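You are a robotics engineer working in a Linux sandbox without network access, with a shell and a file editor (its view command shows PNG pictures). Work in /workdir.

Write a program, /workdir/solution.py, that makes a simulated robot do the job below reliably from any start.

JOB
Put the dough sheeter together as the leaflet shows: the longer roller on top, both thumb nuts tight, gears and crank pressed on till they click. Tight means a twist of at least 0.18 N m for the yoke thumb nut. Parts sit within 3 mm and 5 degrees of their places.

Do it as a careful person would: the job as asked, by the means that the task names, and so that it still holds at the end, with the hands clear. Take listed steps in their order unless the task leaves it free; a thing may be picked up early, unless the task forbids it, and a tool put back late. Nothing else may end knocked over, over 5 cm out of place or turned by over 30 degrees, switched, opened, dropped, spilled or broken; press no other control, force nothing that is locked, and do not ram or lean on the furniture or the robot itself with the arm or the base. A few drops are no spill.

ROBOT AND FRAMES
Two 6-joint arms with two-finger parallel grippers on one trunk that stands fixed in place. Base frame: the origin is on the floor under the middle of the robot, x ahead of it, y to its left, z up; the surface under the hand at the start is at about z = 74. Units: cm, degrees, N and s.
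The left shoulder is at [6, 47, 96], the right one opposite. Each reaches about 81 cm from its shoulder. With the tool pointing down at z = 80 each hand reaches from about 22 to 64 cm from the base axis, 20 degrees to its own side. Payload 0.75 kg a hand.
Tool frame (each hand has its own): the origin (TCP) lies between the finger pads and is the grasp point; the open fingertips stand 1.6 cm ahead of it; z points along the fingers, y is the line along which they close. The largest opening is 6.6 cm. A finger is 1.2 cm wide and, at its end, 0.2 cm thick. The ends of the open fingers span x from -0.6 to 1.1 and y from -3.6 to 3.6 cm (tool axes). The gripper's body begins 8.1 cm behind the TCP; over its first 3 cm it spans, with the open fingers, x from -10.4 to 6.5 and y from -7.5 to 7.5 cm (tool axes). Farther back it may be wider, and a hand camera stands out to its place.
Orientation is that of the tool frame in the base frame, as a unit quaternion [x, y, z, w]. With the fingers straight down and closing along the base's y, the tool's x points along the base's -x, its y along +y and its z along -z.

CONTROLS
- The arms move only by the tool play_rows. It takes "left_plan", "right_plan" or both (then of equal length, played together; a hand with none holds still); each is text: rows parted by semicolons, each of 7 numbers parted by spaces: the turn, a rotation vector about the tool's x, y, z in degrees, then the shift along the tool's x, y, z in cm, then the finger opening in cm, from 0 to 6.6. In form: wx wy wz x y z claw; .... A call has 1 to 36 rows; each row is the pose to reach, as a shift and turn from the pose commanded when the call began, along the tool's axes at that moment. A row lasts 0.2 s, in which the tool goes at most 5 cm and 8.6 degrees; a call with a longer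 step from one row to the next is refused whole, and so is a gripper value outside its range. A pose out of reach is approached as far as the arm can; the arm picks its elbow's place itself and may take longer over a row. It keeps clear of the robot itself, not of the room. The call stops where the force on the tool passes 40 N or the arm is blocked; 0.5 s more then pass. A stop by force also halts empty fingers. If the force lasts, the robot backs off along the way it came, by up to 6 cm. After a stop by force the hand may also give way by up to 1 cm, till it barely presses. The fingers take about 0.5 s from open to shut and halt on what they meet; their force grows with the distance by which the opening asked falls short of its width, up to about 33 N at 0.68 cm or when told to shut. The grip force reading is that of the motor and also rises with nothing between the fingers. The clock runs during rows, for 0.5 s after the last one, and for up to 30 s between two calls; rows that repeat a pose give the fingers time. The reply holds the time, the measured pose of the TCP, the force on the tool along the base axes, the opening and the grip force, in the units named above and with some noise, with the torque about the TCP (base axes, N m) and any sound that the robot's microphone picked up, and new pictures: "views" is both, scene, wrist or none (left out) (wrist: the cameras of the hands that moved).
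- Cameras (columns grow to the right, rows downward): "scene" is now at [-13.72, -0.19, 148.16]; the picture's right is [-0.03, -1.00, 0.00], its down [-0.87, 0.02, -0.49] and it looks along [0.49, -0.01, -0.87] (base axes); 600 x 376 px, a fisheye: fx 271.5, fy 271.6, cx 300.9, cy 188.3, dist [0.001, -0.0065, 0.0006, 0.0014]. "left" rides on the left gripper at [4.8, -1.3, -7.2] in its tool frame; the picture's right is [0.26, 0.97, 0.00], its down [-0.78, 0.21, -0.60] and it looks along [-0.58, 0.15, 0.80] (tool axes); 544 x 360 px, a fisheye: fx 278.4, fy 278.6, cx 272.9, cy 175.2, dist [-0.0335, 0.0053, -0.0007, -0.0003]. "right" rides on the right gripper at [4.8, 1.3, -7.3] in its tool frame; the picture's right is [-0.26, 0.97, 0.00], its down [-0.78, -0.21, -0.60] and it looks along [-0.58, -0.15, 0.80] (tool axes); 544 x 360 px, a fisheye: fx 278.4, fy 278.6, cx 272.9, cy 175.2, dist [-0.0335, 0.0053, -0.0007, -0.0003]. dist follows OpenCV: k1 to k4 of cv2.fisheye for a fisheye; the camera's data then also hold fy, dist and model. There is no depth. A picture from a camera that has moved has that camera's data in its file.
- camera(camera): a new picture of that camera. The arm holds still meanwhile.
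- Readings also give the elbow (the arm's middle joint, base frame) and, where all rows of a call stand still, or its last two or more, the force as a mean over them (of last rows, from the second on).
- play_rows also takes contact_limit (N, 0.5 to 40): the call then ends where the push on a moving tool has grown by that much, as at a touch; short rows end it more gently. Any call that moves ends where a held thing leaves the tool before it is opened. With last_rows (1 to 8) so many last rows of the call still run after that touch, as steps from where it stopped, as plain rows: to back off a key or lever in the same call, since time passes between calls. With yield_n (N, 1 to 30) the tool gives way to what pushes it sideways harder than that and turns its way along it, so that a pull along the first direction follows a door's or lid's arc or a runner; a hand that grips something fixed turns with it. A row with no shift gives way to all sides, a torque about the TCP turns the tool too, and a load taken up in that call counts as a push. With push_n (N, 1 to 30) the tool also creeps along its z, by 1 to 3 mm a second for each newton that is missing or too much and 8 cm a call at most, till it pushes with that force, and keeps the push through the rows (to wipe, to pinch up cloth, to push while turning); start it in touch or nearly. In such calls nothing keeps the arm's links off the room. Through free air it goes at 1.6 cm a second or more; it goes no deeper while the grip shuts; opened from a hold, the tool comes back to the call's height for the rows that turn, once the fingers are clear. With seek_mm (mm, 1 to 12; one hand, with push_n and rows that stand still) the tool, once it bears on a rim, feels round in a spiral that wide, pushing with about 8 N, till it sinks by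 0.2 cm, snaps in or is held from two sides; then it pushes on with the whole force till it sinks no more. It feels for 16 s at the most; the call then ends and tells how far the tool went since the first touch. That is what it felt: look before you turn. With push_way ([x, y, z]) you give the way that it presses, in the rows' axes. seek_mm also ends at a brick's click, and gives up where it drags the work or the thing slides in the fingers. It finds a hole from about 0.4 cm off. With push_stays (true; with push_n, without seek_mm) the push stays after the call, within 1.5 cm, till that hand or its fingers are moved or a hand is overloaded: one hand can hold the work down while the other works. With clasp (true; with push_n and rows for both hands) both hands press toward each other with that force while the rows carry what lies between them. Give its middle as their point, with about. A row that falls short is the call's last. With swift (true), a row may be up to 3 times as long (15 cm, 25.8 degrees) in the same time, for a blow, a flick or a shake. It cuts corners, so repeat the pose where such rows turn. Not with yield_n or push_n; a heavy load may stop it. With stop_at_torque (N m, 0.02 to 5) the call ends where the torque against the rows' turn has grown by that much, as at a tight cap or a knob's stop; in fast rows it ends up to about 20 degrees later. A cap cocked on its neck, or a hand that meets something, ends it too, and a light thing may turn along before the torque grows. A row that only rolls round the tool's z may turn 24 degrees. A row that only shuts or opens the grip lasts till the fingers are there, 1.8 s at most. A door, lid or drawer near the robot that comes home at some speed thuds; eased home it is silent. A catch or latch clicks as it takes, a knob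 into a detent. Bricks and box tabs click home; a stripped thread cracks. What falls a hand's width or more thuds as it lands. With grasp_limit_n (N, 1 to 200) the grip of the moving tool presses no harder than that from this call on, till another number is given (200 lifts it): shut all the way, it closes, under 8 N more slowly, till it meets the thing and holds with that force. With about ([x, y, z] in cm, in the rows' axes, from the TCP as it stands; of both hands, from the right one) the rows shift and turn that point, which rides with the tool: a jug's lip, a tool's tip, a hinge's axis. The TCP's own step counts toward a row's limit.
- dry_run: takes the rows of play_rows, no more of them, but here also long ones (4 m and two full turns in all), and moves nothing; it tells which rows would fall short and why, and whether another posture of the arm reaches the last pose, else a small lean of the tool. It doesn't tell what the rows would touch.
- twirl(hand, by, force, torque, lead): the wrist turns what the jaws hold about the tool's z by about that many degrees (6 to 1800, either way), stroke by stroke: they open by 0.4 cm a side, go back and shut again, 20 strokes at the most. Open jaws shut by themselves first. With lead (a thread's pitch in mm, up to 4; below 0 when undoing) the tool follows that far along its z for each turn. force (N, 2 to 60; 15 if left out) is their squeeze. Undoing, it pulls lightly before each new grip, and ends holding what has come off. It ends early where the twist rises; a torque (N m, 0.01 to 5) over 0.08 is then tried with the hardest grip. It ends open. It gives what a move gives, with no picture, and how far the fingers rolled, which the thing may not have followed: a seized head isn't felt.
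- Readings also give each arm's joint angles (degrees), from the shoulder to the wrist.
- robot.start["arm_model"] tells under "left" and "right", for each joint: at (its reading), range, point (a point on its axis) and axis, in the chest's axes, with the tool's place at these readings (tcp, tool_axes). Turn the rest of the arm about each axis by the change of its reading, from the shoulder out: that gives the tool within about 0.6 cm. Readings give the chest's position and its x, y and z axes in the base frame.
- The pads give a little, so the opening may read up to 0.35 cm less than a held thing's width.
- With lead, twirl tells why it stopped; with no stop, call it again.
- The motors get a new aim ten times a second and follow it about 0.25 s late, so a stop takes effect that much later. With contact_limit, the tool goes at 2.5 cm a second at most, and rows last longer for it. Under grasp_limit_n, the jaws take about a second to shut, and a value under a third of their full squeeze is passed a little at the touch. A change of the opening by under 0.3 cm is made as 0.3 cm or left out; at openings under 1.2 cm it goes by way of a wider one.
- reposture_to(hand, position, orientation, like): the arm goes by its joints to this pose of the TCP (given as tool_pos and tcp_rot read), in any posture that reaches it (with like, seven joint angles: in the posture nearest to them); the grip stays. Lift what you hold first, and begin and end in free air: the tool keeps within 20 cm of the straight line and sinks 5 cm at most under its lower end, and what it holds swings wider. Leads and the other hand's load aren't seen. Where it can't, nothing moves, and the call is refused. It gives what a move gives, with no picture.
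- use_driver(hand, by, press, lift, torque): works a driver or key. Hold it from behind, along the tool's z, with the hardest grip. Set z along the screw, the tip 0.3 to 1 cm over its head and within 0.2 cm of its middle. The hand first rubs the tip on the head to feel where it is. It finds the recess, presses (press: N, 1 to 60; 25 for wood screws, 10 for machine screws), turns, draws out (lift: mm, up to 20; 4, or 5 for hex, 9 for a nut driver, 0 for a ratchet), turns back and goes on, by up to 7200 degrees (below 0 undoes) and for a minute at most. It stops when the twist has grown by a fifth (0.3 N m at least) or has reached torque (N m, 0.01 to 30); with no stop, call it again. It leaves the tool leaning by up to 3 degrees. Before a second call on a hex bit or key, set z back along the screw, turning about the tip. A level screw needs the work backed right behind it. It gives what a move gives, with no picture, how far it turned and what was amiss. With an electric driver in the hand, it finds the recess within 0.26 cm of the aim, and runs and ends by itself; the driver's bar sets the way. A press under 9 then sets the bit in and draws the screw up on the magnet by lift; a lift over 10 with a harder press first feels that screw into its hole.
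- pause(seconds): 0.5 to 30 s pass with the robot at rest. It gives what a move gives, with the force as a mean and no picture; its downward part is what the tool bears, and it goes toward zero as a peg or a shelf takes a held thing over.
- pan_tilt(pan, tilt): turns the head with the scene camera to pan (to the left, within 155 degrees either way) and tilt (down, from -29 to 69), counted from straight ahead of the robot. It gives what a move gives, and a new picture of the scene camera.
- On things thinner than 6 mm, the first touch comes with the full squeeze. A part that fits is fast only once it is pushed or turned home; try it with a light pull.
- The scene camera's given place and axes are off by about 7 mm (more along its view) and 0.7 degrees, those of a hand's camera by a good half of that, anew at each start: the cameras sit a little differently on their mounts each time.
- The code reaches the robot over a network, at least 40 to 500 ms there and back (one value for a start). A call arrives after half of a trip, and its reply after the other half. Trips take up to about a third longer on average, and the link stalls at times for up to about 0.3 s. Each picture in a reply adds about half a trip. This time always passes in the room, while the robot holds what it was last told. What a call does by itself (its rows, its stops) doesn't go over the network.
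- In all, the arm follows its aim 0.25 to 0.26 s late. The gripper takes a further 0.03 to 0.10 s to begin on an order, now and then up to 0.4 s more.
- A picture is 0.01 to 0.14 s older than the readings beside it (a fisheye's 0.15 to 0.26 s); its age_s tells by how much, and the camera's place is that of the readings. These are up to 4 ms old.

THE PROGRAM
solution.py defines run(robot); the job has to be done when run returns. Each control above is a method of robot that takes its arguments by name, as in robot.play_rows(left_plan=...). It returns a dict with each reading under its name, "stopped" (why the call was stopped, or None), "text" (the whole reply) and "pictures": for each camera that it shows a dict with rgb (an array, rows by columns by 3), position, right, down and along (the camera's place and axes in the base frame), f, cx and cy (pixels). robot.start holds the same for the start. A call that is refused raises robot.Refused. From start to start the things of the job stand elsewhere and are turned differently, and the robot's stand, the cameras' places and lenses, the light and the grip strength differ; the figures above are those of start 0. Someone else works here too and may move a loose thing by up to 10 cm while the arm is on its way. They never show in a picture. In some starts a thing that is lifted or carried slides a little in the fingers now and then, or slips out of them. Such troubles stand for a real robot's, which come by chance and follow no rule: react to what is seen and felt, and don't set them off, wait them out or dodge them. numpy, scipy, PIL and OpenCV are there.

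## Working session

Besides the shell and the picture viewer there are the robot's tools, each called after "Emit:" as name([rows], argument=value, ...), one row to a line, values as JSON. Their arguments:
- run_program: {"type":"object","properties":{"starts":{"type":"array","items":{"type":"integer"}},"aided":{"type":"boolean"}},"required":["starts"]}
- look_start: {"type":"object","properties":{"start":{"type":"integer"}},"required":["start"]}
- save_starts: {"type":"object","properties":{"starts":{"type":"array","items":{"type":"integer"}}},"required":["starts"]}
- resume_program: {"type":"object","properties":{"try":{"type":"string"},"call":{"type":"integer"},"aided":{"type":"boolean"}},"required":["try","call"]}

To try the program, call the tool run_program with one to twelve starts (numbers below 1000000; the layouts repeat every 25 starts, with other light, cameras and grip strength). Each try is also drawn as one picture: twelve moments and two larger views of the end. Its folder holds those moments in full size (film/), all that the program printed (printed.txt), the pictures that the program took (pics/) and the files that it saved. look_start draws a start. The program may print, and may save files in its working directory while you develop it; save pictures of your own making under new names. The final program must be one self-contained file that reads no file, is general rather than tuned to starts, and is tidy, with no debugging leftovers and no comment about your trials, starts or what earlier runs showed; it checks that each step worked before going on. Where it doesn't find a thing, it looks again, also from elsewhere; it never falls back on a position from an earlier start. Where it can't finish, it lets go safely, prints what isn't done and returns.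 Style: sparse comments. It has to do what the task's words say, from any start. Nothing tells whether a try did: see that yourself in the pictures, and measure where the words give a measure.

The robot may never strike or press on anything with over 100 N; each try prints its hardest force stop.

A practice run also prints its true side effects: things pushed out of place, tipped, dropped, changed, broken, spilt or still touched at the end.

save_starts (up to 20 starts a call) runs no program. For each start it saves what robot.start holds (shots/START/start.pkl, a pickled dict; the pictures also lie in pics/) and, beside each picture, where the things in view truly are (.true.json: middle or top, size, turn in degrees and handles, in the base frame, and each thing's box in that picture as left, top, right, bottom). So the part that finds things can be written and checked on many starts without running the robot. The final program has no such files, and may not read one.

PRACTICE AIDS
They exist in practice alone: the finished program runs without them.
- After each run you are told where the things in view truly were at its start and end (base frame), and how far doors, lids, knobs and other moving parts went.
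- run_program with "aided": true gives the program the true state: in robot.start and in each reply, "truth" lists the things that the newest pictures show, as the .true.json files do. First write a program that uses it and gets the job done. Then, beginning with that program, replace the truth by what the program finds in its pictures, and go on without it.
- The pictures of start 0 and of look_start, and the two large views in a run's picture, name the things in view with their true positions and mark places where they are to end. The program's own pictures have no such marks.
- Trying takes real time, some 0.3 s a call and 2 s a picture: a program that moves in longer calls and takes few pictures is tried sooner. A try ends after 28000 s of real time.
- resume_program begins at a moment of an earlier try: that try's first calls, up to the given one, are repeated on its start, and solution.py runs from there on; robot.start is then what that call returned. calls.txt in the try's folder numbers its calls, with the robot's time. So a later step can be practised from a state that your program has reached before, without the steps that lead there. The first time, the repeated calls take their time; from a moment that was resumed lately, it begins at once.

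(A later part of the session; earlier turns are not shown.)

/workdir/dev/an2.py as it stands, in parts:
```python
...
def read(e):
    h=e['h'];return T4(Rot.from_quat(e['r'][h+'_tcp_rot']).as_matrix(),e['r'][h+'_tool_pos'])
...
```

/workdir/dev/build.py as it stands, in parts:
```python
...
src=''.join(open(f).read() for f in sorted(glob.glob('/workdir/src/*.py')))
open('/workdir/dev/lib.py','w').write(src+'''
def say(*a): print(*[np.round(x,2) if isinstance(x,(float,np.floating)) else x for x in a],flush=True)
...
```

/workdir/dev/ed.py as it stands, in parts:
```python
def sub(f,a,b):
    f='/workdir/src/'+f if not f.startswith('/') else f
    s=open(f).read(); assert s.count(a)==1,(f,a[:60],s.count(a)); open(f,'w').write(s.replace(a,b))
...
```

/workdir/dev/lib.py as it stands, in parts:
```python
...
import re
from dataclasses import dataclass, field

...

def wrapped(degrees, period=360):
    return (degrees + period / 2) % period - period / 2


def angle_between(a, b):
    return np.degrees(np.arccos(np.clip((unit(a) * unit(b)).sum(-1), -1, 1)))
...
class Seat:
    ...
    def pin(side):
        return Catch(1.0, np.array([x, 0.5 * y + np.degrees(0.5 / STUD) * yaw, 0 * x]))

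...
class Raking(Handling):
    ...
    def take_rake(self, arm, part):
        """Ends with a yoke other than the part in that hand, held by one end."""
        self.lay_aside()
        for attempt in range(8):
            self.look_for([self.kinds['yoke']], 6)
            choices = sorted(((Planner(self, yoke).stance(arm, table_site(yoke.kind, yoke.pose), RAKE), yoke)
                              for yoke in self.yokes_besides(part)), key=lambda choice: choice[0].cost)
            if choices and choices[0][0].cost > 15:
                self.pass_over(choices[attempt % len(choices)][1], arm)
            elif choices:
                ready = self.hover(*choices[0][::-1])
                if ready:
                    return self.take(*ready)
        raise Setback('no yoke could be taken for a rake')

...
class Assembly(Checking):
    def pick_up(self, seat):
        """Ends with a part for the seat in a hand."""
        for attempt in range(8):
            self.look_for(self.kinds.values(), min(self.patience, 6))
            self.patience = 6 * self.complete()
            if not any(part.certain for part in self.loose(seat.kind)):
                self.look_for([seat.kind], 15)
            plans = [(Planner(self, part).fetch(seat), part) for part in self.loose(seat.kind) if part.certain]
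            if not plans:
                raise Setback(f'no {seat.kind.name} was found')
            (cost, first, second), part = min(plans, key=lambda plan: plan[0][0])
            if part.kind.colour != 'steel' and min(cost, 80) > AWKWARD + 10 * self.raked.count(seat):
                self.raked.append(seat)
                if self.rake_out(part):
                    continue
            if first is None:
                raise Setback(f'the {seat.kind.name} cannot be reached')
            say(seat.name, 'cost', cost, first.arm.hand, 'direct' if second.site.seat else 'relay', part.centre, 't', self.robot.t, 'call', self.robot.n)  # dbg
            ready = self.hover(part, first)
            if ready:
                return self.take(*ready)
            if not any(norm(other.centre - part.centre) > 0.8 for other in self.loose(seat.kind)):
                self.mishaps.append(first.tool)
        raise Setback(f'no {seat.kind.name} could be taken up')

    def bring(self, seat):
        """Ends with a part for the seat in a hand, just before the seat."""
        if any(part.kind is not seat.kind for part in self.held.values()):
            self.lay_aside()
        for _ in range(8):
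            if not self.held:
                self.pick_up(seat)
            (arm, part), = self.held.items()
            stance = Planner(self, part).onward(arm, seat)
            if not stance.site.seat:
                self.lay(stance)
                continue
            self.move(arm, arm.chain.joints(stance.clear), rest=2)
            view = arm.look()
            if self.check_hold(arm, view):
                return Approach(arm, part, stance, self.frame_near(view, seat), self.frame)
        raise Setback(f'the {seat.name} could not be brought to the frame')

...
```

```bash
cd /workdir; cat src/50_room.py src/55_calib.py src/60_kinds.py
```

```text
# ---------------------------------------------------------------- keeping clear

TABLE = 74.0
CLUTTER = 4.6


@dataclass
class Bulk:
    """A box, or a cylinder along its z."""
    pose: np.ndarray
    half: np.ndarray
    round: bool = False

    def at(self, T):
        return Bulk(T @ self.pose, self.half, self.round)


def crate(xs, ys, zs):
    ends = np.array([xs, ys, zs], float)
    return Bulk(shift(ends.mean(1)), np.abs(ends[:, 1] - ends[:, 0]) / 2)


def rod(radius, a, b):
    a, b = np.asarray(a, float), np.asarray(b, float)
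    along = unit(b - a)
    across = unit(np.cross(along, X if abs(along[0]) < 0.9 else Y))
    return Bulk(rigid(np.column_stack([across, np.cross(along, across), along]), (a + b) / 2),
                np.array([radius, 1e3, norm(b - a) / 2]), True)


def frame_bulk():
    bulk = [crate((-6, 6), (-10, 10), (0, 1.7)), crate((-4, -3.2), (-6.6, 6.6), (0, 4.3)),
            crate((0, 7.05), (-6.6, 6.6), (-0.4, 0)).at(shift([3.2, 0, 8.9]) @ spin(Y, -14))]
    for s in SIDES:
        ys = (s * 6.6, s * 8.2)
        bulk += [crate((-4, 4), ys, (0, SLOT_FLOOR))] + [crate((t * 1.25, t * 4), ys, (0, POST_TOP)) for t in SIDES]
        bulk += [rod(0.3, (x, s * CHEEK, 14), (x, s * CHEEK, top)) for x, top in ((-STUD, STUD_TOP), (STUD, 15.8))]
    return bulk


def leaflet_bulk():
    return [crate((-0.4, 10), (-21.3, 21.3), (-0.5, 30)).at(BOARD)]


def skin(corners, step):
    """Points on the faces of a solid, given by its corners as block() orders them."""
    c = np.reshape(corners, (2, 2, 2, 3))
    counts = [int(norm(np.diff(c, axis=k), axis=-1).max() / step) + 2 for k in range(3)]
    t = lattice(*[np.linspace(0, 1, n) for n in counts])
    t = t[((t == 0) | (t == 1)).any(1)]
    u, v, w = (np.c_[1 - t[:, k], t[:, k]] for k in range(3))
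    return np.einsum('ni,nj,nk,ijkc->nc', u, v, w, c)


class Body:
    """Small balls on the hand and on what it holds, in tool axes, grouped for a quick first test."""

    def __init__(self, opening, held=None):
        balls = [(skin(block(*size), 1.0), 0.45) for size in (
            ((-1.9, 1.9), (-7.5, 7.5), (-10.2, -7.4)), ((4.3, 6.4), (-2.1, 2.1), (-9, -7.3)),
            ((1.9, 4.3), (-1.3, 1.3), (-8.9, -8.2)), ((-10.6, -5.8), (-2.2, 2.2), (-14, -9)),
            ((-5.8, 2.4), (-2, 2), (-14, -10)), ((-3.3, 2.6), (-3.8, 3.8), (-17.5, -12.5)),
            ((-2.8, 2.9), (opening / 2 + 0.8, opening / 2 + 2.7), (-7.4, -4.2)),
            ((-2.8, 2.9), (-opening / 2 - 2.7, -opening / 2 - 0.8), (-7.4, -4.2)))]
        for side in SIDES:
            blade = finger_solids(opening, side)[0].reshape(3, 4, 3)
            for levels, step, radius in ((blade[:2], 0.4, 0.03), (blade[1:], 0.7, 0.2)):
                balls.append((skin(np.stack(levels, 1), step), radius))
        if held is not None:
            balls.append((held, 0.1))
        balls = np.vstack([np.c_[points, np.full(len(points), radius)] for points, radius in balls])
        groups = [balls]
        while len(groups) < 96:
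            group = groups.pop(int(np.argmax([len(g) * np.ptp(g[:, :3], axis=0).max() for g in groups])))
            order = group[:, np.ptp(group[:, :3], axis=0).argmax()].argsort()
            groups += np.array_split(group[order], 2)
        most = max(map(len, groups))
        self.balls = np.array([np.resize(g, (most, 4)) for g in groups])
        self.centres = self.balls[..., :3].mean(1)
        self.radii = (norm(self.balls[..., :3] - self.centres[:, None], axis=2) + self.balls[..., 3]).max(1)


@functools.lru_cache(maxsize=None)
def hand_body(opening):
    return Body(opening)


class Obstacles:
    def __init__(self, bulk):
        self.back = inverse(np.array([b.pose for b in bulk]))
        self.half = np.array([b.half for b in bulk])
        self.round = np.array([b.round for b in bulk])

    def distance(self, points, which):
        """From points (n, m, 3) to the n bulks named by which."""
        p = np.abs(carry(self.back[which], points))
        p[..., 0] = np.where(self.round[which, None], np.hypot(p[..., 0], p[..., 1]), p[..., 0])
        p -= self.half[which, None]
        return norm(np.maximum(p, 0), axis=-1) + np.minimum(p.max(-1), 0)

    def nearest(self, points):
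        """From each point to the nearest bulk."""
        flat, every = points.reshape(1, -1, 3), np.arange(len(self.half))
        chunks = np.array_split(flat, flat.shape[1] * len(every) // 200000 + 1, axis=1)
        return np.concatenate([self.distance(chunk, every).min(0) for chunk in chunks]).reshape(points.shape[:-1])

    def hides(self, eye, points, grow):
        """Whether the box round any bulk, grown a little, lies between the eye and each point."""
        start = carry(self.back, eye)[:, None]
        half = np.where(self.round[:, None], self.half[:, [0, 0, 2]], self.half)[:, None] + grow
        rate = 1 / (carry(self.back, points) - start + 1e-9)
        a, b = (-half - start) * rate, (half - start) * rate
        return (np.minimum(a, b).max(-1, initial=0) < np.maximum(a, b).min(-1, initial=1)).any(0)

    def hand_gap(self, body, tools, enough):
        gaps = np.full(len(tools), float(enough))
        for first in range(0, len(tools), 32):
            T = tools[first:first + 32]
            every = np.arange(len(self.half))
            near = every[self.distance(carry(T, -6 * Z)[None], every).min(1) < 24 + enough]
            centres = carry(T, body.centres).reshape(1, -1, 3)
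            rough = self.distance(centres, near).reshape(len(near), len(T), len(body.radii)) - body.radii
            sure = (rough + 2 * body.radii).min((0, 2), initial=enough)
            which, k, group = np.nonzero(rough < sure[:, None])
            balls = body.balls[group]
            fine = self.distance(carry(T[k], balls[..., :3]), near[which]) - balls[..., 3]
            np.minimum.at(gaps, first + k, fine.min(1))
        return gaps

    def gap(self, chain, body, q, enough=3.0):
        """The least distance of hand, wrist and forearm to anything, for each posture."""
        _, _, elbow, *_, tool = chain.links(np.reshape(q, (-1, 6)))
        spine = carry(elbow, np.linspace(0, FOREARM, 9)[:, None] * Z)
        return np.minimum(self.nearest(spine).min(1) - 4.2, self.hand_gap(body, tool, enough))


def arm_bulk(arm):
    _, upper, elbow, wrist, *_, tool = arm.chain.links(arm.q)
    return [rod(5, upper[:3, 3], elbow[:3, 3]), rod(5, elbow[:3, 3], carry(wrist, np.zeros(3))),
            crate((-11, 7), (-8, 8), (-25, 3)).at(tool)]


def joint_line(a, b):
    return np.linspace(a, b, int((np.abs(b - a) / [1.5, 1.5, 2, 4, 4, 7]).max()) + 2)


def find_route(chain, body, load, obstacles, start, goal, margin, rng):
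    """Joint angles from start to goal through free air, with the gap at each."""
    ends, tools = obstacles.gap(chain, body, [start, goal], margin + 2), chain.tool([start, goal])
    heaviest = max(LIFT_LIMIT, shoulder_torque(start, load) + 0.1)
    if ends[1] < 0:
        raise Setback('there is no room for the hand')

    def needed(q):
        away = norm((chain.tool(q)[:, None] - tools)[..., :3, 3], axis=2)
        return np.minimum(margin, (ends - 0.15 + 0.25 * np.maximum(0, away - 1)).min(1))

    def leg(a, b):
        path = joint_line(a, b)
        if b[1] < a[1] - 0.5 and shoulder_torque(path, load).max() > heaviest:
            return None
        least = needed(path)
        if (obstacles.gap(chain, body, path[::4], margin) < least[::4]).any():
            return None
        gaps = obstacles.gap(chain, body, path, margin + 2)
        return (path, gaps) if (gaps >= least).all() else None

    def waypoints(wide):
        """Postures above the straight way, and others that draw back from its ends."""
        q = start + np.clip(rng.uniform(-0.25, 1.25, (40, 1)), 0, 1) * (goal - start)
        lift = wide * (rng.uniform(0, 25, (40, 1)) * Z + rng.normal(0, 5, (40, 3)))
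        q = np.where(rng.random((40, 1)) < 0.5, chain.joints(shift(lift) @ chain.tool(q)),
                     q + wide * (rng.normal(0, 12, (40, 6)) - 20 * np.eye(6)[1]))
        up, back = rng.uniform(0, 14, (2, 12, 2, 1))
        q = np.vstack([q, *chain.joints(shift(up * Z + rng.normal(0, 3 * wide, (12, 2, 3))) @ tools @ shift(-0.7 * back * Z))])
        q = q[slack(q) > 0]
        return q[obstacles.gap(chain, body, q, margin) >= margin] if len(q) else q

    for wide in (0, 0.3, 0.6, 1, 1, 1.5, 1.5, 1, 2):
        nodes, legs = np.vstack([start, goal, *(waypoints(wide) if wide else ())]), {}
        cost = travel(nodes[:, None], nodes[None]) + 0.3
        for _ in range(40):
            ahead = cost[:, 1].copy()
            ahead[1] = 0
            for _ in range(4):
                ahead = np.minimum(ahead, (cost + ahead).min(1))
            if not np.isfinite(ahead[0]):
                break
            stops = [0]
            while stops[-1] != 1:
                stops.append(int((cost[stops[-1]] + ahead).argmin()))
            for pair in zip(stops, stops[1:]):
                if pair not in legs:
                    legs[pair] = leg(*nodes[list(pair)])
                if legs[pair] is None:
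                    cost[pair] = np.inf
                    cost[pair[0]] *= 1.15
                    cost[:, pair[1]] *= 1.15
                    break
            else:
                return [np.concatenate(part) for part in zip(*(legs[pair] for pair in zip(stops, stops[1:])))]
    raise Setback('there is no free way for the arm')


# ---------------------------------------------------------------- calibration

FRAME_MIDDLE = shift(9 * Z)


def whitener(information, floor):
    """Scales a pose error to unit spread, given a fit's information and the least spread to expect."""
    covariance = 2 * np.linalg.inv(information + 1e-2 * np.eye(6)) + np.diag(np.repeat(floor, 3) ** 2)
    return np.linalg.inv(np.linalg.cholesky(covariance))


class Calibration:
    """Finds the frame's place and each arm's joint offsets, camera mount and footing from the hand cameras."""

    ARM_SPREAD = np.r_[1.2, 0.6, 0.6, 3, 3, 4, 0.35, 0.35, 0.7, 0.3, 0.3, 0.3, 0.1, 0.1, 0.1, 0.25, 0.25, 0.01]

    def __init__(self, arms, frame):
        self.arms, self.first_guess, self.frame = arms, frame, frame
        self.spread = np.r_[1.5, 1.5, 0.1, 2.5, np.tile(self.ARM_SPREAD, 2)]
        self.x = np.zeros(len(self.spread))
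        self.sightings = {arm: [] for arm in arms}
        self.mounts = {}

    def frame_of(self, x):
        return self.first_guess @ shift(x[:3]) @ spin(Z, x[3])

    def arm_of(self, x, arm):
        offsets, mount, base = x[4:].reshape(2, 3, 6)[self.arms.index(arm)]
        return offsets, arm.design_mount @ twist(mount), Chain(arm.side, arm.nominal.base @ twist(base))

    def seen_from(self, x, arm, reads):
        offsets, mount, chain = self.arm_of(x, arm)
        return inverse(chain.tool(reads + offsets) @ mount) @ self.frame_of(x) @ FRAME_MIDDLE

    def misses(self, x, arm):
        if not self.sightings[arm]:
            return np.zeros((0, 6))
        reads, seen, weights = map(np.array, zip(*self.sightings[arm]))
        return np.einsum('nij,nj->ni', weights, untwist(inverse(seen) @ self.seen_from(x, arm, reads)))

    def residuals(self, x):
        parts = [x / self.spread] + [self.misses(x, arm).ravel() for arm in self.arms]
        for arm, (fingers, weight) in self.mounts.items():
            parts.append(weight @ untwist(inverse(fingers) @ inverse(self.arm_of(x, arm)[1])))
        return np.concatenate(parts)

    def solve(self):
        for loss in ('soft_l1', 'cauchy'):
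            found = least_squares(self.residuals, self.x, x_scale=self.spread, loss=loss, f_scale=3, max_nfev=25, ftol=1e-4)
            self.x = found.x
        self.information = found.jac.T @ found.jac
        self.frame = self.frame_of(self.x)
        for arm in self.arms:
            arm.offsets, arm.mount, arm.chain = self.arm_of(self.x, arm)

    def agreeing(self, arm):
        return int((norm(self.misses(self.x, arm), axis=1) < 6).sum())

    def see_fingers(self, arm, views):
        """In the mean of many pictures only the fingers stay sharp."""
        view = views[0].copy(arm.design_mount, np.mean([v.rgb for v in views], 0).astype(np.uint8))
        shape, steps = arm.fingers(), np.arange(-1.5, 1.51, 0.15)
        moves = shift(lattice(steps[3:-3], steps[3:-3], steps) @ arm.design_mount[:3, :3].T)
        fit = max((fit_edges([view], shape, T, np.repeat([0.3, 0.4], 3), T, reaches=(6, 4, 3, 2))
                   for T in rank_moves(view, shape, EYE, moves, spread=7)), key=lambda fit: fit.support)
        if fit.quality > 0.45:
            self.mounts[arm] = inverse(view.pose) @ fit.pose, whitener(fit.information, [0.015, 0.05])
            arm.mount = inverse(self.mounts[arm][0])

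    def see_frame(self, arm, read, view, shape, others=(), wide=False):
        guesses = [self.frame]
        if wide:
            turns = np.arange(-10, 10.1, 0.8)
            moves = view.pose @ twist(lattice([0], [0], [0], turns, turns, [-5, -2.5, 0, 2.5, 5])) @ inverse(view.pose)
            guesses = rank_moves(view, shape, self.frame, moves, others)
        fit = max((fit_edges([view], shape, T, np.repeat([1.5, 4] if wide else [0.2, 0.5], 3), T @ FRAME_MIDDLE, others,
                             (7, 5, 3, 2) if wide else (3, 2)) for T in guesses), key=lambda fit: fit.support)
        if fit.quality > 0.5 and fit.support > 80:
            self.sightings[arm].append((read, inverse(view.pose) @ fit.pose @ FRAME_MIDDLE,
                                        whitener(fit.information, [0.025, 0.07])))
        return fit

    def most_telling(self, arm, postures, count):
        """Picks postures whose pictures of the frame would fix the unknowns best, at little travel."""
        reads = postures - arm.offsets
        now = inverse(self.seen_from(self.x, arm, reads))
        A = np.stack([untwist(now @ self.seen_from(self.x + 1e-3 * step, arm, reads)) * 1e3
                      for step in np.diag(self.spread)], -1) / np.repeat([0.05, 0.2], 3)[:, None]
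        information, last, chosen = np.eye(len(self.x)), arm.q, []
        for _ in range(count):
            gain = np.linalg.slogdet(np.eye(6) + A @ np.linalg.inv(information) @ A.transpose(0, 2, 1))[1]
            i = (gain - 0.35 * travel(last, postures) - 1e3 * (travel(postures[:, None], np.array([last] + chosen)).min(1) < 0.5)).argmax()
            information, last = information + A[i].T @ A[i], postures[i]
            chosen.append(last)
        return min(itertools.permutations(chosen),
                   key=lambda order: travel(np.array((arm.q,) + order[:-1]), np.array(order)).sum())


# ---------------------------------------------------------------- the parts

SPARE = 0.7
THREAD, PITCH = 0.6, 0.1
MAKESHIFT = 14
TILTS = np.arange(-60, 61, 7.5)
LEANING = (TILTS / 30) ** 2


def grip_poses(point, closing, toward, tilts, slant=0.5):
    """Tool poses with the fingertips at a point, tilted about the line that they close along."""
    upright = rigid(np.column_stack([np.cross(closing, toward), closing, toward]), point)
    back = shift(-slant * np.abs(np.sin(np.radians(tilts)))[:, None] * toward)
    return back @ upright @ spin(Y, tilts) @ shift(-TIP)


def turns_about(axis, step):
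    return spin(axis, np.arange(0, 360, step))


def products(a, b):
    return (a[:, None] @ b[None]).reshape(-1, 4, 4)


def flips(height):
    return np.array([EYE, shift(height * Z) @ spin(X, 180)])


@dataclass
class Grips:
    """Tool poses in a part's axes, with the part's width between the fingers and a cost for each."""
    tools: np.ndarray
    widths: np.ndarray
    costs: np.ndarray

    def __post_init__(self):
        self.widths, self.costs = (np.broadcast_to(a, self.tools.shape[:-2]) for a in (self.widths, self.costs))

    def __getitem__(self, i):
        return Grips(self.tools[i], self.widths[i], self.costs[i])

    def __add__(self, other):
        return Grips(*map(np.concatenate, zip(vars(self).values(), vars(other).values())))

    def __len__(self):
        return len(self.tools)

    def gaps(self, obstacles, pose, spare, enough):
        gaps = np.zeros(len(self))
        for width in np.unique(self.widths):
            same = self.widths == width
            gaps[same] = obstacles.hand_gap(hand_body(round(width + spare, 1)), pose @ self.tools[same], enough)
        return gaps


NO_GRIPS = Grips(np.zeros((0, 4, 4)), 0, 0)


class Kind:
    """What parts of one kind have in common.

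    turns are the moves that leave a part the same to the fingers, rests the ways it can lie on the table.
    """

    def __init__(self, name, colour, shape, bulk, turns, rests, grips=(), weight=0.03, painted=None):
        self.name, self.colour, self.shape, self.bulk, self.turns, self.weight = name, colour, shape, bulk, turns, weight
        self.painted = painted or shape.solids
        self.solid = Obstacles(bulk)
        self.outline = shape.points[::max(1, len(shape.points) // 400)]
        self.rests = [shift(-np.r_[carry(T, shape.centre)[:2], self.lowest(T)]) @ T for T in rests]
        grips = sum(grips, NO_GRIPS)
        self.grips = grips[grips.gaps(self.solid, EYE, 0.5, 0.1) > 0.05]

    def lowest(self, pose):
        return carry(pose, np.vstack(self.shape.solids))[:, 2].min()

    def alike(self, a, b):
        d = untwist(inverse(a) @ b @ self.turns)
        return ((norm(d[:, :3], axis=1) < 1) & (norm(d[:, 3:], axis=1) < 21)).any()

    def upright(self, pose):
        return (pose @ self.turns)[:, 2, :3].dot(self.rests[0][2, :3]).max() > 0.95

    def holds_firmly(self, tool):
        """Whether a tool pose is much like one of the grips that serve at the seat."""
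        proper = products(self.turns, self.grips.tools[self.grips.costs < MAKESHIFT])
        return ((norm(carry(proper, TIP) - carry(tool, TIP), axis=1) < 0.8) & (np.abs(proper[:, :3, 1] @ tool[:3, 1]) > 0.95)).any()

    def extents(self, grasps, splay=0.0):
        """How far a part so held reaches toward each of the two pads."""
        x, y, z = np.moveaxis(carry(grasps, self.outline) - TIP, -1, 0)
        pinched = (z < 0.1) & (np.abs(x) < 0.7 - 0.35 * z)
        return np.column_stack([np.where(pinched, side * y + splay * z, -9).max(1) for side in (1, -1)])

    def squeezed(self, grasp, width):
        """What becomes of a slanted grasp when the pads turn the part till they are so far apart."""
        turns = lattice([0], [0], [0], np.arange(-39, 40, 3), [0], np.arange(-39, 40, 3))
        grasps = shift(TIP) @ twist(turns) @ shift(-TIP) @ grasp
        extents = self.extents(grasps)
        k = (np.abs(extents.sum(1) - width - 0.1) + norm(turns, axis=1) / 200).argmin()
        return shift(np.diff(extents[k]) / 2 * Y) @ grasps[k]

    def makeshift_grips(self, tools):
        """Those of any tool poses that would hold the part, centred on it, and dearer the less square they are."""
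        line = np.arange(-3.2, 3.21, 0.08)
        points = carry(tools, TIP - 0.2 * Z + line[:, None] * Y)
        inside = self.solid.nearest(points) < 0
        ends = np.c_[inside.argmax(1), len(line) - 1 - inside[:, ::-1].argmax(1)]
        touches = np.take_along_axis(points, ends[..., None], 1)
        normals = unit(np.stack([self.solid.nearest(touches + 0.2 * a) - self.solid.nearest(touches - 0.2 * a)
                                 for a in np.eye(3)], -1))
        slant = angle_between(normals * [[-1], [1]], tools[:, None, :3, 1]).max(1)
        tools = tools @ shift(line[ends].mean(1)[:, None] * Y)
        widths = 2 * self.extents(inverse(tools), 0.1).max(1)
        lever = norm(touches.mean(1) - self.shape.centre, axis=1) * self.weight / 0.03
        grips = Grips(tools, np.ceil(4 * widths) / 4, MAKESHIFT + slant / 2.5 + lever)
        return grips[inside.any(1) & (slant < 35) & (lever < 15) & (widths > 0.3) & (widths < OPEN - SPARE - 0.25)]


HALF_TURNS = turns_about(Z, 180)


def bearing_kind(name, colour, height, top, bottom, level):
    grips = [Grips(grip_poses(level * Z, X, -Z, TILTS), 2.3, LEANING)]
    grips += [Grips(grip_poses(height / 2 * Z, closing, -Z, np.arange(45, 316, 15), 0) @ shift(height / 5 * Z), width, 5)
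              for closing, width in ((X, 2.3), (Y, 3.6))]
    bulk = [crate((-1.15, 1.15), (-1.2, 1.2), (0, height))] + [crate((s * 0.87, s * 1.15), (-1.8, 1.8), (0, height)) for s in SIDES]
    same = top == bottom
    return Kind(name, colour, bearing_shape(height, top, bottom), bulk,
                products(HALF_TURNS, flips(height)) if same else HALF_TURNS,
                [EYE, spin(Y, 90), spin(X, 90)] + [spin(X, 180)] * (not same), grips)


def roller_kind(name, end):
    grips = [Grips(grip_poses([-deep, 0, along], s * Y, -X, TILTS[2:-2], 0), 3.6, LEANING[2:-2] + along ** 2 + 6 * (0.6 - deep))
             for s in SIDES for along in (-1.5, 0, 1.5) for deep in (0.3, 0.6)]
    bulk = [rod(1.8, -BARREL * Z, BARREL * Z), rod(0.6, -JOURNAL * Z, end * Z)]
    return Kind(name, 'steel', roller_shape(end), bulk, turns_about(Z, 7.5), [spin(X, 90)], grips, weight=0.3)


def yoke_kind():
    grips = [Grips(grip_poses([0, y, 0.22], X, -Z, TILTS), 1.8, LEANING + abs(y)) for y in (0, -1.5, 1.5)]
    grips += [Grips(grip_poses(0.5 * (Z - X), s * Z, -X, TILTS[::2]), 1.0, 4) for s in SIDES]
    return Kind('yoke', 'green', yoke_shape(), [crate((-0.9, 0.9), (-4, 4), (0, 1))], products(HALF_TURNS, flips(1)),
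                [EYE, spin(Y, 90)], grips)


def nut_kind():
    """It looks alike both ways up, but takes the thread only from below."""
    from_above = grip_poses(0.25 * Z, X, -Z, TILTS, 0.4)
    grips = [Grips(flip @ from_above, 2.5, LEANING) for flip in flips(1.2)]
    grips += [Grips(grip_poses(0.6 * Z - 0.4 * X, Z, -X, TILTS[8:9]), 1.2, MAKESHIFT)]
    return Kind('thumb nut', 'brass', nut_shape(), [rod(1.26, (0, 0, 0), 1.2 * Z)], turns_about(Z, 15), [EYE, spin(X, 90)], grips)


def gear_kind(name, colour):
    grips = [Grips(grip_poses(1.2 * Z, X, -Z, TILTS), 2.06, LEANING / 2),
             Grips(grip_poses(1.7 * Z, X, -Z, np.array([-100, -90, -75, 75, 90, 100]), 0) @ shift(0.4 * Z), 2.06, 4),
             Grips(grip_poses(0.45 * Z, X, -Z, np.arange(-180, 180, 15), 0) @ shift(0.25 * Z), 4.3, MAKESHIFT)]
    return Kind(name, colour, gear_shape(), [rod(2.17, (0, 0, 0), 0.95 * Z), rod(1.03, 0.95 * Z, 2.2 * Z)],
                turns_about(Z, 12), [EYE, spin(X, 180), spin(X, 132), spin(X, 90)], grips)


def crank_kind():
    steep = np.arange(0, 91, 7.5)
    grips = [Grips(grip_poses([0, -0.35 * t, level], s * X, -Z, -s * t * steep), 2.1, 8 * (level - 0.65) + (steep / 60) ** 2)
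             for s in SIDES for t in SIDES for level in (0.65, 0.85)]
    grips += [Grips(grip_poses([3, 0.55 * t, 0.25], s * Z, t * Y, TILTS), 0.5, MAKESHIFT + LEANING) for s in SIDES for t in SIDES]
    grips += [Grips(grip_poses([6, 0, level], s * X, -Z, np.arange(-135, 136, 15), 0) @ shift(0.45 * Z), 1.88, MAKESHIFT + level / 4)
              for s in SIDES for level in (2, 3.5)]
    bulk = [rod(1.06, (0, 0, 0), 1.4 * Z), crate((0, 6.9), (-0.75, 0.75), (0, 0.5)), rod(0.95, (6, 0, 0.5), (6, 0, 6))]
    shape = crank_shape()
    return Kind('crank', 'wood', shape, bulk, EYE[None], [spin(X, 90) @ spin(Z, -1), spin(X, -90) @ spin(Z, 1), EYE],
                grips, weight=0.07, painted=shape.solids[2:])


def make_kinds():
    rest = rest_shape()
    kinds = [bearing_kind('bottom bearing', 'brass', 1.4, 1, 0, 0.25), bearing_kind('middle bearing', 'white', 3.7, 1, 1, 2.15),
             bearing_kind('top bearing', 'black', 3.4, 0, 1, 2.15), roller_kind('lower roller', 10.75),
             roller_kind('upper roller', 12.25), yoke_kind(), nut_kind(), gear_kind('white gear', 'white'),
             gear_kind('red gear', 'red'), crank_kind(),
             Kind('roller rest', 'wood', rest, [crate(*np.c_[s.min(0), s.max(0)]) for s in rest.solids], HALF_TURNS, [EYE])]
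    return {kind.name: kind for kind in kinds}


@dataclass(eq=False)
class Part:
    kind: Kind
    pose: np.ndarray
    grasp: np.ndarray = None
    seat: 'Seat' = None
    home: np.ndarray = None  # its pose once it is down in that seat
    clicked: bool = False
    steady: bool = True  # the pictures show plainly how it sits in the fingers
    certain: bool = True  # a roller is, once two pictures agree on its shaft
    clarity: float = 0

    @property
    def centre(self):
        return carry(self.pose, self.kind.shape.centre)

    def grip(self, width, cost=0):
        return Grips(inverse(self.grasp), width, cost)

    def matches(self, other):
        return other.kind is self.kind and self.kind.alike(self.pose, other.pose)


@dataclass(eq=False)
class Catch:
    """A rim on which a part may snag, so far short of its seat.

    The part passes it leaning by a twist, and feels for the way by swaying; both are in the frame's axes.
    Pressed so far beyond the rim, it has passed once it has sunk by sink.
    """
    distance: float
    sways: np.ndarray
    lean: np.ndarray = 0
    press: float = 0.65
    sink: float = 0.3


@dataclass(eq=False)
class Seat:
    """Where a part belongs, in the frame's axes.

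    It goes in along way, is guided for the last depth cm and is let go at one of the shorts, or on its thread.
    """
    name: str
    kind: Kind
    pose: np.ndarray
    way: np.ndarray
    depth: float
    catches: list
    shorts: tuple = (0,)
    turns: np.ndarray = None
    thread: float = 0

    @property
    def snaps(self):
        return bool(self.way[1])

    def short_by(self, distance):
        return shift(-np.asarray(distance, float)[..., None] * self.way) @ self.pose


def make_seats(kinds):
    """In the leaflet's order."""
    x, y, z, roll, pitch, yaw = np.eye(6)

    def pair(name, place, level, top, last=None, press=0.65, **more):
        return [Seat(f'{word} {name}', kinds[name], shift([place, s * CHEEK, level]) @ spin(Z, 90), -Z, top - level,
                     [Catch(top - level, np.array([x, y, 6 * yaw]), press=press)] + ([last(s)] if last else []), **more)
                for word, s in (('left', 1), ('right', -1))]

    def barrel_end(side):
        return Catch(1.7, np.array([0.5 * x, y, 6 * roll]), side * (0.25 * y + 1.5 * roll))

    def pin(side):
        return Catch(1.0, np.array([x, 0.5 * y + np.degrees(0.5 / STUD) * yaw, 0 * x]))

    def roller(name, level):
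        """The barrel dips one end between the bearings' flanges, and is then drawn toward that end."""
        return [Seat(name, kinds[name], shift(level * Z) @ spin(X, 90), -Z, POST_TOP + 1.8 - level,
                     [Catch(distance, np.array([0.5 * x, y, 3 * yaw]), aside * y + 3 * roll)
                      for distance, aside in ((2.05, 0.45), (1.4, -0.4))])]

    def on_shaft(name, place, level, depth, *catches, **more):
        return [Seat(name, kinds[name], shift([0, place, level]) @ spin(X, 90), Y, depth,
                     [Catch(depth, np.array([x, z, 6 * pitch]), press=0.82, sink=0.5), *catches], **more)]

    teeth = Catch(0.95, np.array([45 * pitch, 0.5 * z, 0.5 * x]))
    drops = tuple(np.arange(0, 3.6, 0.35))
    return (pair('bottom bearing', 0, SLOT_FLOOR, POST_TOP, shorts=drops) + roller('lower roller', LOWER_AXIS)
            + pair('middle bearing', 0, LOWER_AXIS, POST_TOP, barrel_end) + roller('upper roller', UPPER_AXIS)
            + pair('top bearing', 0, UPPER_AXIS, POST_TOP, barrel_end)
            + pair('yoke', 0, POST_TOP, STUD_TOP, pin) + pair('thumb nut', -STUD, POST_TOP + 1, STUD_TOP, press=0.75, thread=THREAD)
            + on_shaft('white gear', -JOURNAL, LOWER_AXIS, 2.0) + on_shaft('red gear', -JOURNAL, UPPER_AXIS, 3.5, teeth)
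            + on_shaft('crank', -JOURNAL - 2.2, UPPER_AXIS, 1.3, turns=turns_about(Z, 15)))
```

```bash
cd /workdir; cat > /tmp/e2.py <<'E'
import sys; sys.path.insert(0,'/workdir/dev')
from ed import *
sub('10_space.py','import dataclass, field','import dataclass')
sub('10_space.py','''def wrapped(degrees, period=360):
    return (degrees + period / 2) % period - period / 2


''','')
sub('60_kinds.py','def pin(side):','def pin(_side):')
sub('85_job.py','for attempt in range(8):','for _ in range(8):')
sub('85_job.py','(cost, first, second), part = min(','(cost, first, _), part = min(')
sub('85_job.py',"'direct' if second.site.seat else 'relay'","'direct' if _.site.seat else 'relay'")
E
python /tmp/e2.py; grep -n wrapped dev/*.py | grep -v lib.py | head -3; python dev/build.py final; python dev/lint.py; python -c "import ast;ast.parse(open('solution.py').read())"; cat src/65_spot.py; cp solution.py tmp/final_v1.py
```

```text
dev/devtools.py:54:            T=shift(c)@spin(Z,wrapped(t['yaw'],180))@spin(X,90)@shift(-k.shape.centre)
2845 lines
local unused pin _side 1309
2845 lines 140390 chars


# ---------------------------------------------------------------- finding parts in a picture

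# Mean and spread of redness, blueness and lightness, as logarithms and against the table's colour.
COLOURS = {'table': ((0, 0, -0.1), (0.022, 0.032, 0.3)), 'brass': ((0.15, -0.7, -0.5), (0.07, 0.25, 0.35)),
           'white': ((-0.07, 0.19, -0.1), (0.035, 0.055, 0.33)), 'black': ((-0.08, 0.24, -1.4), (0.05, 0.1, 0.35)),
           'green': ((-0.55, 0, -0.55), (0.15, 0.08, 0.3)), 'red': ((0.9, 0.2, -1.2), (0.25, 0.12, 0.4)),
           'wood': ((0.15, -0.05, -0.6), (0.04, 0.06, 0.35))}
YAWS = turns_about(Z, 10)


def colour_shares(rgb, table):
    """How likely each pixel is of each colour; most of the pixels marked by table must show the table."""
    tone = np.log(cv2.GaussianBlur(rgb.astype(np.float32), (0, 0), 0.7) + 8)
    red, green, blue = np.moveaxis(tone - np.median(tone[table], 0), 2, 0)
    look = np.stack([red - 0.97 * green, blue - 1.1 * green, green], -1)
    odds = {name: (1 + (((look - np.float32(mean)) / np.float32(spread)) ** 2).sum(-1) / 6) ** -4.5 / float(np.prod(spread))
            for name, (mean, spread) in COLOURS.items()}
    total = sum(odds.values())
    shares = {name: odd / total for name, odd in odds.items()}
    return shares | {'steel': shares['white'] + shares['black'], 'bare': shares['table'] * np.clip(2.8 * green + 1.8, 0.15, 1)}


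def fatten(mask, pixels):
    return cv2.dilate(mask.astype(np.uint8), np.ones((2 * pixels + 1,) * 2, np.uint8)) > 0


def paint(size, outlines):
    mask = np.zeros(size[::-1], np.uint8)
    for pixels in outlines:
        cv2.fillConvexPoly(mask, cv2.convexHull((8 * pixels).astype(np.int32)), 1, cv2.LINE_8, 3)
    return mask


class Glance:
    """What a picture shows of the table top; free marks the pixels of it that no known part accounts for."""

    def __init__(self, view, top, scenery):
        self.view, self.top, self.free, self.scenery = view, top, top.copy(), list(scenery)
        self.shares, self.undecided = colour_shares(view.rgb, top), []

    def silhouette(self, solids, T):
        if angle_between(carry(T, solids[0].mean(0)) - self.view.eye, self.view.pose[:3, 2]) > 80:
            solids = []
        return paint(self.view.size, (self.view.pixels(carry(T, corners)) for corners in solids)) > 0

    def account_for(self, part):
        self.free &= ~fatten(self.silhouette(part.kind.shape.solids, part.pose), 3)
        self.scenery.append((part.kind.shape, part.pose))

    def shown(self, points):
        pixels = self.view.pixels(points)
        return self.view.inside(pixels) & self.view.lookup(self.top, pixels)

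    def scale(self, point):
        return self.view.focal[0] / norm(point - self.view.eye)

    def clarity(self, part):
        """Pixels per cm, less for a part that is cut off."""
        return self.scale(part.centre) * self.shown(carry(part.pose, part.kind.outline)).mean() ** 2

    def evidence(self, kind):
        return (self.shares[kind.colour] - self.shares['bare'] * (0.3 if kind.colour == 'steel' else 1)) * self.free

    def agreement(self, part):
        """How far the part's colour fills what is free of its silhouette (-1 to 1), and the sum of that."""
        mask = self.silhouette(part.kind.painted, part.pose)
        total = self.evidence(part.kind)[mask].sum()
        return total / ((mask & self.free).sum() + 0.1 * mask.sum() + 1), total

    def surround(self, part):
        """How much of what lies round the part is table."""
        mask = self.silhouette(part.kind.shape.solids, part.pose)
        ring = fatten(mask, 3 + int(0.6 * self.scale(part.centre))) & ~fatten(mask, 2) & self.free
        return (self.shares['table'] + self.shares['wood'] * (part.kind.colour == 'steel'))[ring].sum() / (ring.sum() + 1)

    def blobs(self, colour):
        """The middles of the patches of a colour, the largest first."""
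        mask = cv2.morphologyEx(((self.shares[colour] > 0.6) & self.free).astype(np.uint8), cv2.MORPH_OPEN, np.ones((3, 3)))
        _, labels, stats, middles = cv2.connectedComponentsWithStats(mask)
        for i in 1 + np.argsort(-stats[1:, cv2.CC_STAT_AREA]):
            scale = self.scale(self.view.on_level(middles[i], TABLE))
            if scale > 5.5 and self.free[labels == i].sum() > (1.2 * scale) ** 2:
                yield middles[i]

    def match(self, kind, poses, reach):
        """Slides each pose over the table to where its silhouette covers most of its colour."""
        view, evidence = self.view, self.evidence(kind)
        middles = carry(poses, np.vstack(kind.painted).mean(0))
        reach = int(reach * self.scale(middles[0])) + 1
        outlines = [view.pixels(carry(poses, corners)) for corners in kind.painted]
        scores, moved = [], []
        for k, (T, middle) in enumerate(zip(poses, middles)):
            every = np.vstack([pixels[k] for pixels in outlines])
            corner, size = np.floor(every.min(0)), np.ptp(every, axis=0).astype(int) + 2
            window = cv2.warpAffine(evidence, np.c_[np.eye(2), reach - corner], size + 2 * reach, flags=cv2.INTER_NEAREST)
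            template = paint(size, (pixels[k] - corner for pixels in outlines)).astype(np.float32)
            _, score, _, at = cv2.minMaxLoc(cv2.matchTemplate(window, template, cv2.TM_CCORR))
            scores.append(score)
            moved.append(shift(view.on_level(view.pixels(middle) + at - reach, middle[2]) - middle) @ T)
        return np.array(scores), np.array(moved)

    def guesses(self, kind, pixel, level):
        """Unlike poses of a kind that would explain the patch at a pixel."""
        found = []
        for rest in kind.rests:
            poses = YAWS @ rest
            middles = carry(poses, np.vstack(kind.painted).mean(0))
            poses = shift(self.view.on_level(pixel, level + middles[0, 2]) - middles) @ poses
            scores, poses = self.match(kind, self.match(kind, poses, 0.6 * kind.shape.radius)[1], 0.4)
            peaks = (scores >= np.roll(scores, 1)) & (scores >= np.roll(scores, -1))
            found += zip(scores[peaks], poses[peaks])
        found.sort(key=lambda guess: -guess[0])
        unlike = []
        for score, T in found:
            if score > 0.7 * found[0][0] and len(unlike) < 8 and not any(kind.alike(T, other) for other in unlike):
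                unlike.append(T)
        return unlike

    def refine(self, kind, T):
        about = shift(carry(T, kind.shape.centre))
        if kind.colour == 'steel':
            axes = about @ spin(Z, np.degrees(np.arctan2(T[1, 2], T[0, 2])))
            steps = lattice(np.arange(-3, 3.1, 0.25), np.arange(-2, 2.1, 0.2), [0], [0], [0], np.arange(-6, 6.1, 2))
            starts = rank_moves(self.view, kind.shape, T, axes @ twist(steps) @ inverse(axes), self.scenery, keep=2)
        else:
            starts = [T]
        return max((fit_edges([self.view], kind.shape, T, [0.3, 0.3, 0.01, 0.15, 0.15, 6], about, self.scenery, (5, 3, 2))
                    for T in starts), key=lambda fit: fit.quality)

    def best(self, candidates, favourite=None):
        """The part that colour and edges bear out best, of some pairs of kind and pose; None if none will do."""
        judged = []
        for kind, T in candidates + ([(favourite.kind, favourite.pose)] if favourite else []):
            fit = self.refine(kind, T)
            part = Part(kind, fit.pose)
            judged.append((part, fit.quality, *self.agreement(part)))
        most = max([1] + [total for *_, total in judged])

        def merit(entry):
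            part, quality, _, total = entry
            same = favourite is not None and favourite.matches(part)
            return quality + total / most + 0.06 * part.kind.upright(part.pose) + 0.08 * same

        judged.sort(key=merit, reverse=True)
        self.judged = [(e[0], round(merit(e), 2), round(e[1], 2), round(float(e[2]), 2), round(float(self.surround(e[0])), 2)) for e in judged[:4]]  # dbg
        for part, quality, agreement, _ in judged[:1]:
            part.clarity = self.clarity(part) * quality
            known = favourite is not None and favourite.matches(part)
            enough = 0.1 if quality > 0.64 else 0.3 if known or part.kind.shape.radius > 6 else 0.45
            if (quality > 0.5 - 0.08 * known and agreement > enough
                    and (known or (part.clarity > 2.2 and self.surround(part) > 0.55))):
                return part

    def find(self, pixel, kinds, favourite=None):
        if kinds[0].colour == 'steel':
            return self.roller(pixel, kinds, favourite)
        return self.best([(kind, T) for kind in kinds for T in self.guesses(kind, pixel, TABLE)], favourite)

    def roller(self, pixel, kinds, favourite):
        """A roller at a patch of steel. Wood beside it puts it on its rest, and its shaft tells which it is."""
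        found = self.best([] if favourite else [(kinds[0], T) for T in self.guesses(kinds[0], pixel, TABLE + 0.4)[:2]], favourite)
        if found is None:
            return None
        view, T = self.view, found.pose
        along, across = T[:3, 2], np.cross(Z, T[:3, 2])
        middle = T[:3, 3]
        beside = [view.pixels(middle + np.arange(-4, 4.1)[:, None] * along + side * across - 1.2 * Z) for side in (-2.8, 2.8)]
        raised = max(view.lookup(self.shares['wood'], pixels).mean() for pixels in beside) > 0.5
        T = (shift(view.on_level(view.pixels(middle), TABLE + 1.8 + 0.78 * raised))
             @ spin(Z, np.degrees(np.arctan2(along[1], along[0]))) @ spin(Y, 90))
        found.pose = self.refine(found.kind, T).pose
        ends = [self.shaft_end(found, side) for side in SIDES]
        self.ends = np.round(ends, 1)  # dbg
        told = [(kind, found.pose @ spin(Y, 180 * (ends[1] > ends[0]))) for kind in kinds
                if abs(max(ends) - np.vstack(kind.shape.solids)[:, 2].max()) < 0.55 and min(ends) < JOURNAL + 0.9]
        if not told and not favourite:
            self.account_for(found)
            self.undecided.append(found)
            return None
        part = self.best(told or [(found.kind, found.pose)])
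        if part:
            part.certain = favourite is not None and favourite.matches(part) and (favourite.certain or bool(told))
        return part

    def shaft_end(self, roller, side):
        """How far from a roller's middle its shaft ends on one side; 0 unless it stands out against the table."""
        view, T, steps = self.view, roller.pose, np.arange(JOURNAL, 13.5, 0.1)
        axis = T[:3, 3] + side * steps[:, None] * T[:3, 2]
        across = unit(np.cross(axis[0] - view.eye, T[:3, 2]))
        middle, beside = (view.pixels(axis[:, None] + offsets[:, None] * across)
                          for offsets in (np.arange(-0.36, 0.37, 0.06), np.array([-1.1, 1.1])))
        end = np.r_[0, np.cumsum(view.lookup(self.shares['steel'], middle).max(1)[:-1] - 0.5)].argmax()
        stretch = slice(min(end + 9, 36))
        open_table = self.top & ~self.silhouette(roller.kind.shape.solids[:1], T)
        plain = (view.inside(middle[stretch]).all() and view.lookup(open_table, middle[stretch]).all()
                 and view.lookup(self.shares['steel'], beside[stretch]).mean() < 0.2)
        aslant = abs(1 / np.tan(np.radians(angle_between(axis[end] - view.eye, T[:3, 2]))))
        return (steps[end] - 0.45 * aslant) * (plain and aslant < 2 and norm(middle[-1, 6] - middle[0, 6]) > 16)
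```

Emit:
run_program(starts=[86,89])

```text
start 86: the program ran to its end; ended at 1662 s after 471 calls; force stops 0; side effects: none; picture: runs/040_start86/film.png
truly, at the start (base frame, cm): brass bottom bearing middle [49.4, 11.5, 74.7], turned 56.0 degrees; brass bottom bearing middle [23.9, 18.5, 74.7], turned 42.0 degrees; white middle bearing middle [25.2, -4.6, 75.9], turned 27.0 degrees; white middle bearing middle [28.3, 49.9, 75.9], turned 99.0 degrees; black top bearing middle [24.2, 31.5, 75.7], turned -140.0 degrees; black top bearing middle [22.3, 49.2, 75.7], turned -20.0 degrees; lower sheeter roller middle [34.2, 32.5, 76.6], turned 7.0 degrees; upper sheeter roller middle [41.9, 32.7, 76.6], turned -173.0 degrees; green sheeter yoke middle [23.7, 3.8, 74.5], turned 168.0 degrees; green sheeter yoke middle [51.4, -39.6, 74.5], turned -21.0 degrees; yoke thumb nut middle [47.4, -15.9, 74.6], turned -91.0 degrees; yoke thumb nut middle [55.5, -18.7, 74.6], turned -79.0 degrees; white sheeter gear middle [41.6, -26.1, 75.1], turned -81.0 degrees; red sheeter gear middle [38.9, -40.3, 75.1], turned 145.0 degrees; sheeter crank middle [34.3, -15.5, 75.0], turned 53.0 degrees; roller rest middle [37.9, 33.9, 74.7], turned -83.0 degrees
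truly, at the end (base frame, cm): brass bottom bearing middle [35.0, -2.5, 80.9], turned 90.0 degrees; white middle bearing middle [35.0, 12.4, 83.5], turned 90.0 degrees; white middle bearing middle [28.3, 49.9, 75.9], turned 99.0 degrees; black top bearing middle [24.2, 31.5, 75.7], turned -140.0 degrees; black top bearing middle [22.3, 49.2, 75.7], turned -20.0 degrees; lower sheeter roller middle [35.0, 3.9, 81.6], turned 0.0 degrees; upper sheeter roller middle [41.9, 32.7, 76.6], turned -173.0 degrees; green sheeter yoke middle [23.7, 3.8, 74.5], turned 168.0 degrees; green sheeter yoke middle [50.3, -28.7, 74.5], turned 24.0 degrees; yoke thumb nut middle [47.4, -15.9, 74.6], turned -91.0 degrees; yoke thumb nut middle [55.5, -18.7, 74.6], turned -79.0 degrees; white sheeter gear middle [41.6, -26.1, 75.1], turned -81.0 degrees; red sheeter gear middle [38.9, -40.3, 75.1], turned 145.0 degrees; sheeter crank middle [34.3, -15.5, 75.0], turned 53.0 degrees; roller rest middle [37.9, 33.9, 74.7], turned -83.0 degrees
Stopped, since the middle bearing cannot be reached. Not done: right middle bearing, upper roller, left top bearing, right top bearing, left yoke, right yoke, left thumb nut, right thumb nut, white gear, red gear, crank

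start 89: the program ran to its end; ended at 1820 s after 729 calls; force stops 0; side effects: none; picture: runs/040_start89/film.png
truly, at the start (base frame, cm): brass bottom bearing middle [33.3, -15.1, 74.7], turned 67.0 degrees; brass bottom bearing middle [54.7, 19.5, 74.7], turned 14.0 degrees; white middle bearing middle [33.5, 33.0, 75.9], turned 42.0 degrees; white middle bearing middle [35.8, 40.3, 75.9], turned -34.0 degrees; black top bearing middle [39.0, 20.7, 75.7], turned 104.0 degrees; black top bearing middle [59.8, 21.3, 75.7], turned -11.0 degrees; lower sheeter roller middle [48.9, 37.1, 76.6], turned 6.0 degrees; upper sheeter roller middle [56.6, 37.2, 76.6], turned -174.0 degrees; green sheeter yoke middle [66.7, -28.5, 74.5], turned 32.0 degrees; yoke thumb nut middle [59.1, -17.0, 74.6], turned 129.0 degrees; yoke thumb nut middle [59.7, -3.6, 74.6], turned 23.0 degrees; white sheeter gear middle [28.9, -29.7, 75.1], turned 151.0 degrees; red sheeter gear middle [48.8, -9.0, 75.1], turned 10.0 degrees; sheeter crank middle [50.7, -29.1, 75.0], turned 10.0 degrees; roller rest middle [52.6, 38.4, 74.7], turned -84.0 degrees
truly, at the end (base frame, cm): black top bearing middle [45.0, 12.4, 87.0], turned 90.0 degrees; black top bearing middle [45.0, -2.4, 87.0], turned 90.0 degrees; lower sheeter roller middle [45.0, 4.1, 81.6], turned 0.0 degrees; upper sheeter roller middle [45.0, 3.3, 85.3], turned -180.0 degrees; green sheeter yoke middle [44.9, -2.3, 89.3], turned -90.0 degrees; green sheeter yoke middle [45.0, 12.3, 89.3], turned 90.0 degrees; yoke thumb nut middle [42.3, 12.4, 90.4], turned -153.0 degrees; yoke thumb nut middle [42.3, -2.4, 90.4], turned 28.0 degrees; white sheeter gear middle [45.0, -4.8, 81.6], turned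 0.0 degrees; red sheeter gear middle [45.0, -4.8, 85.3], turned 0.0 degrees; sheeter crank middle [45.0, -8.9, 82.3], turned 157.0 degrees; roller rest middle [52.6, 38.4, 74.7], turned -84.0 degrees
The dough sheeter is put together.
```

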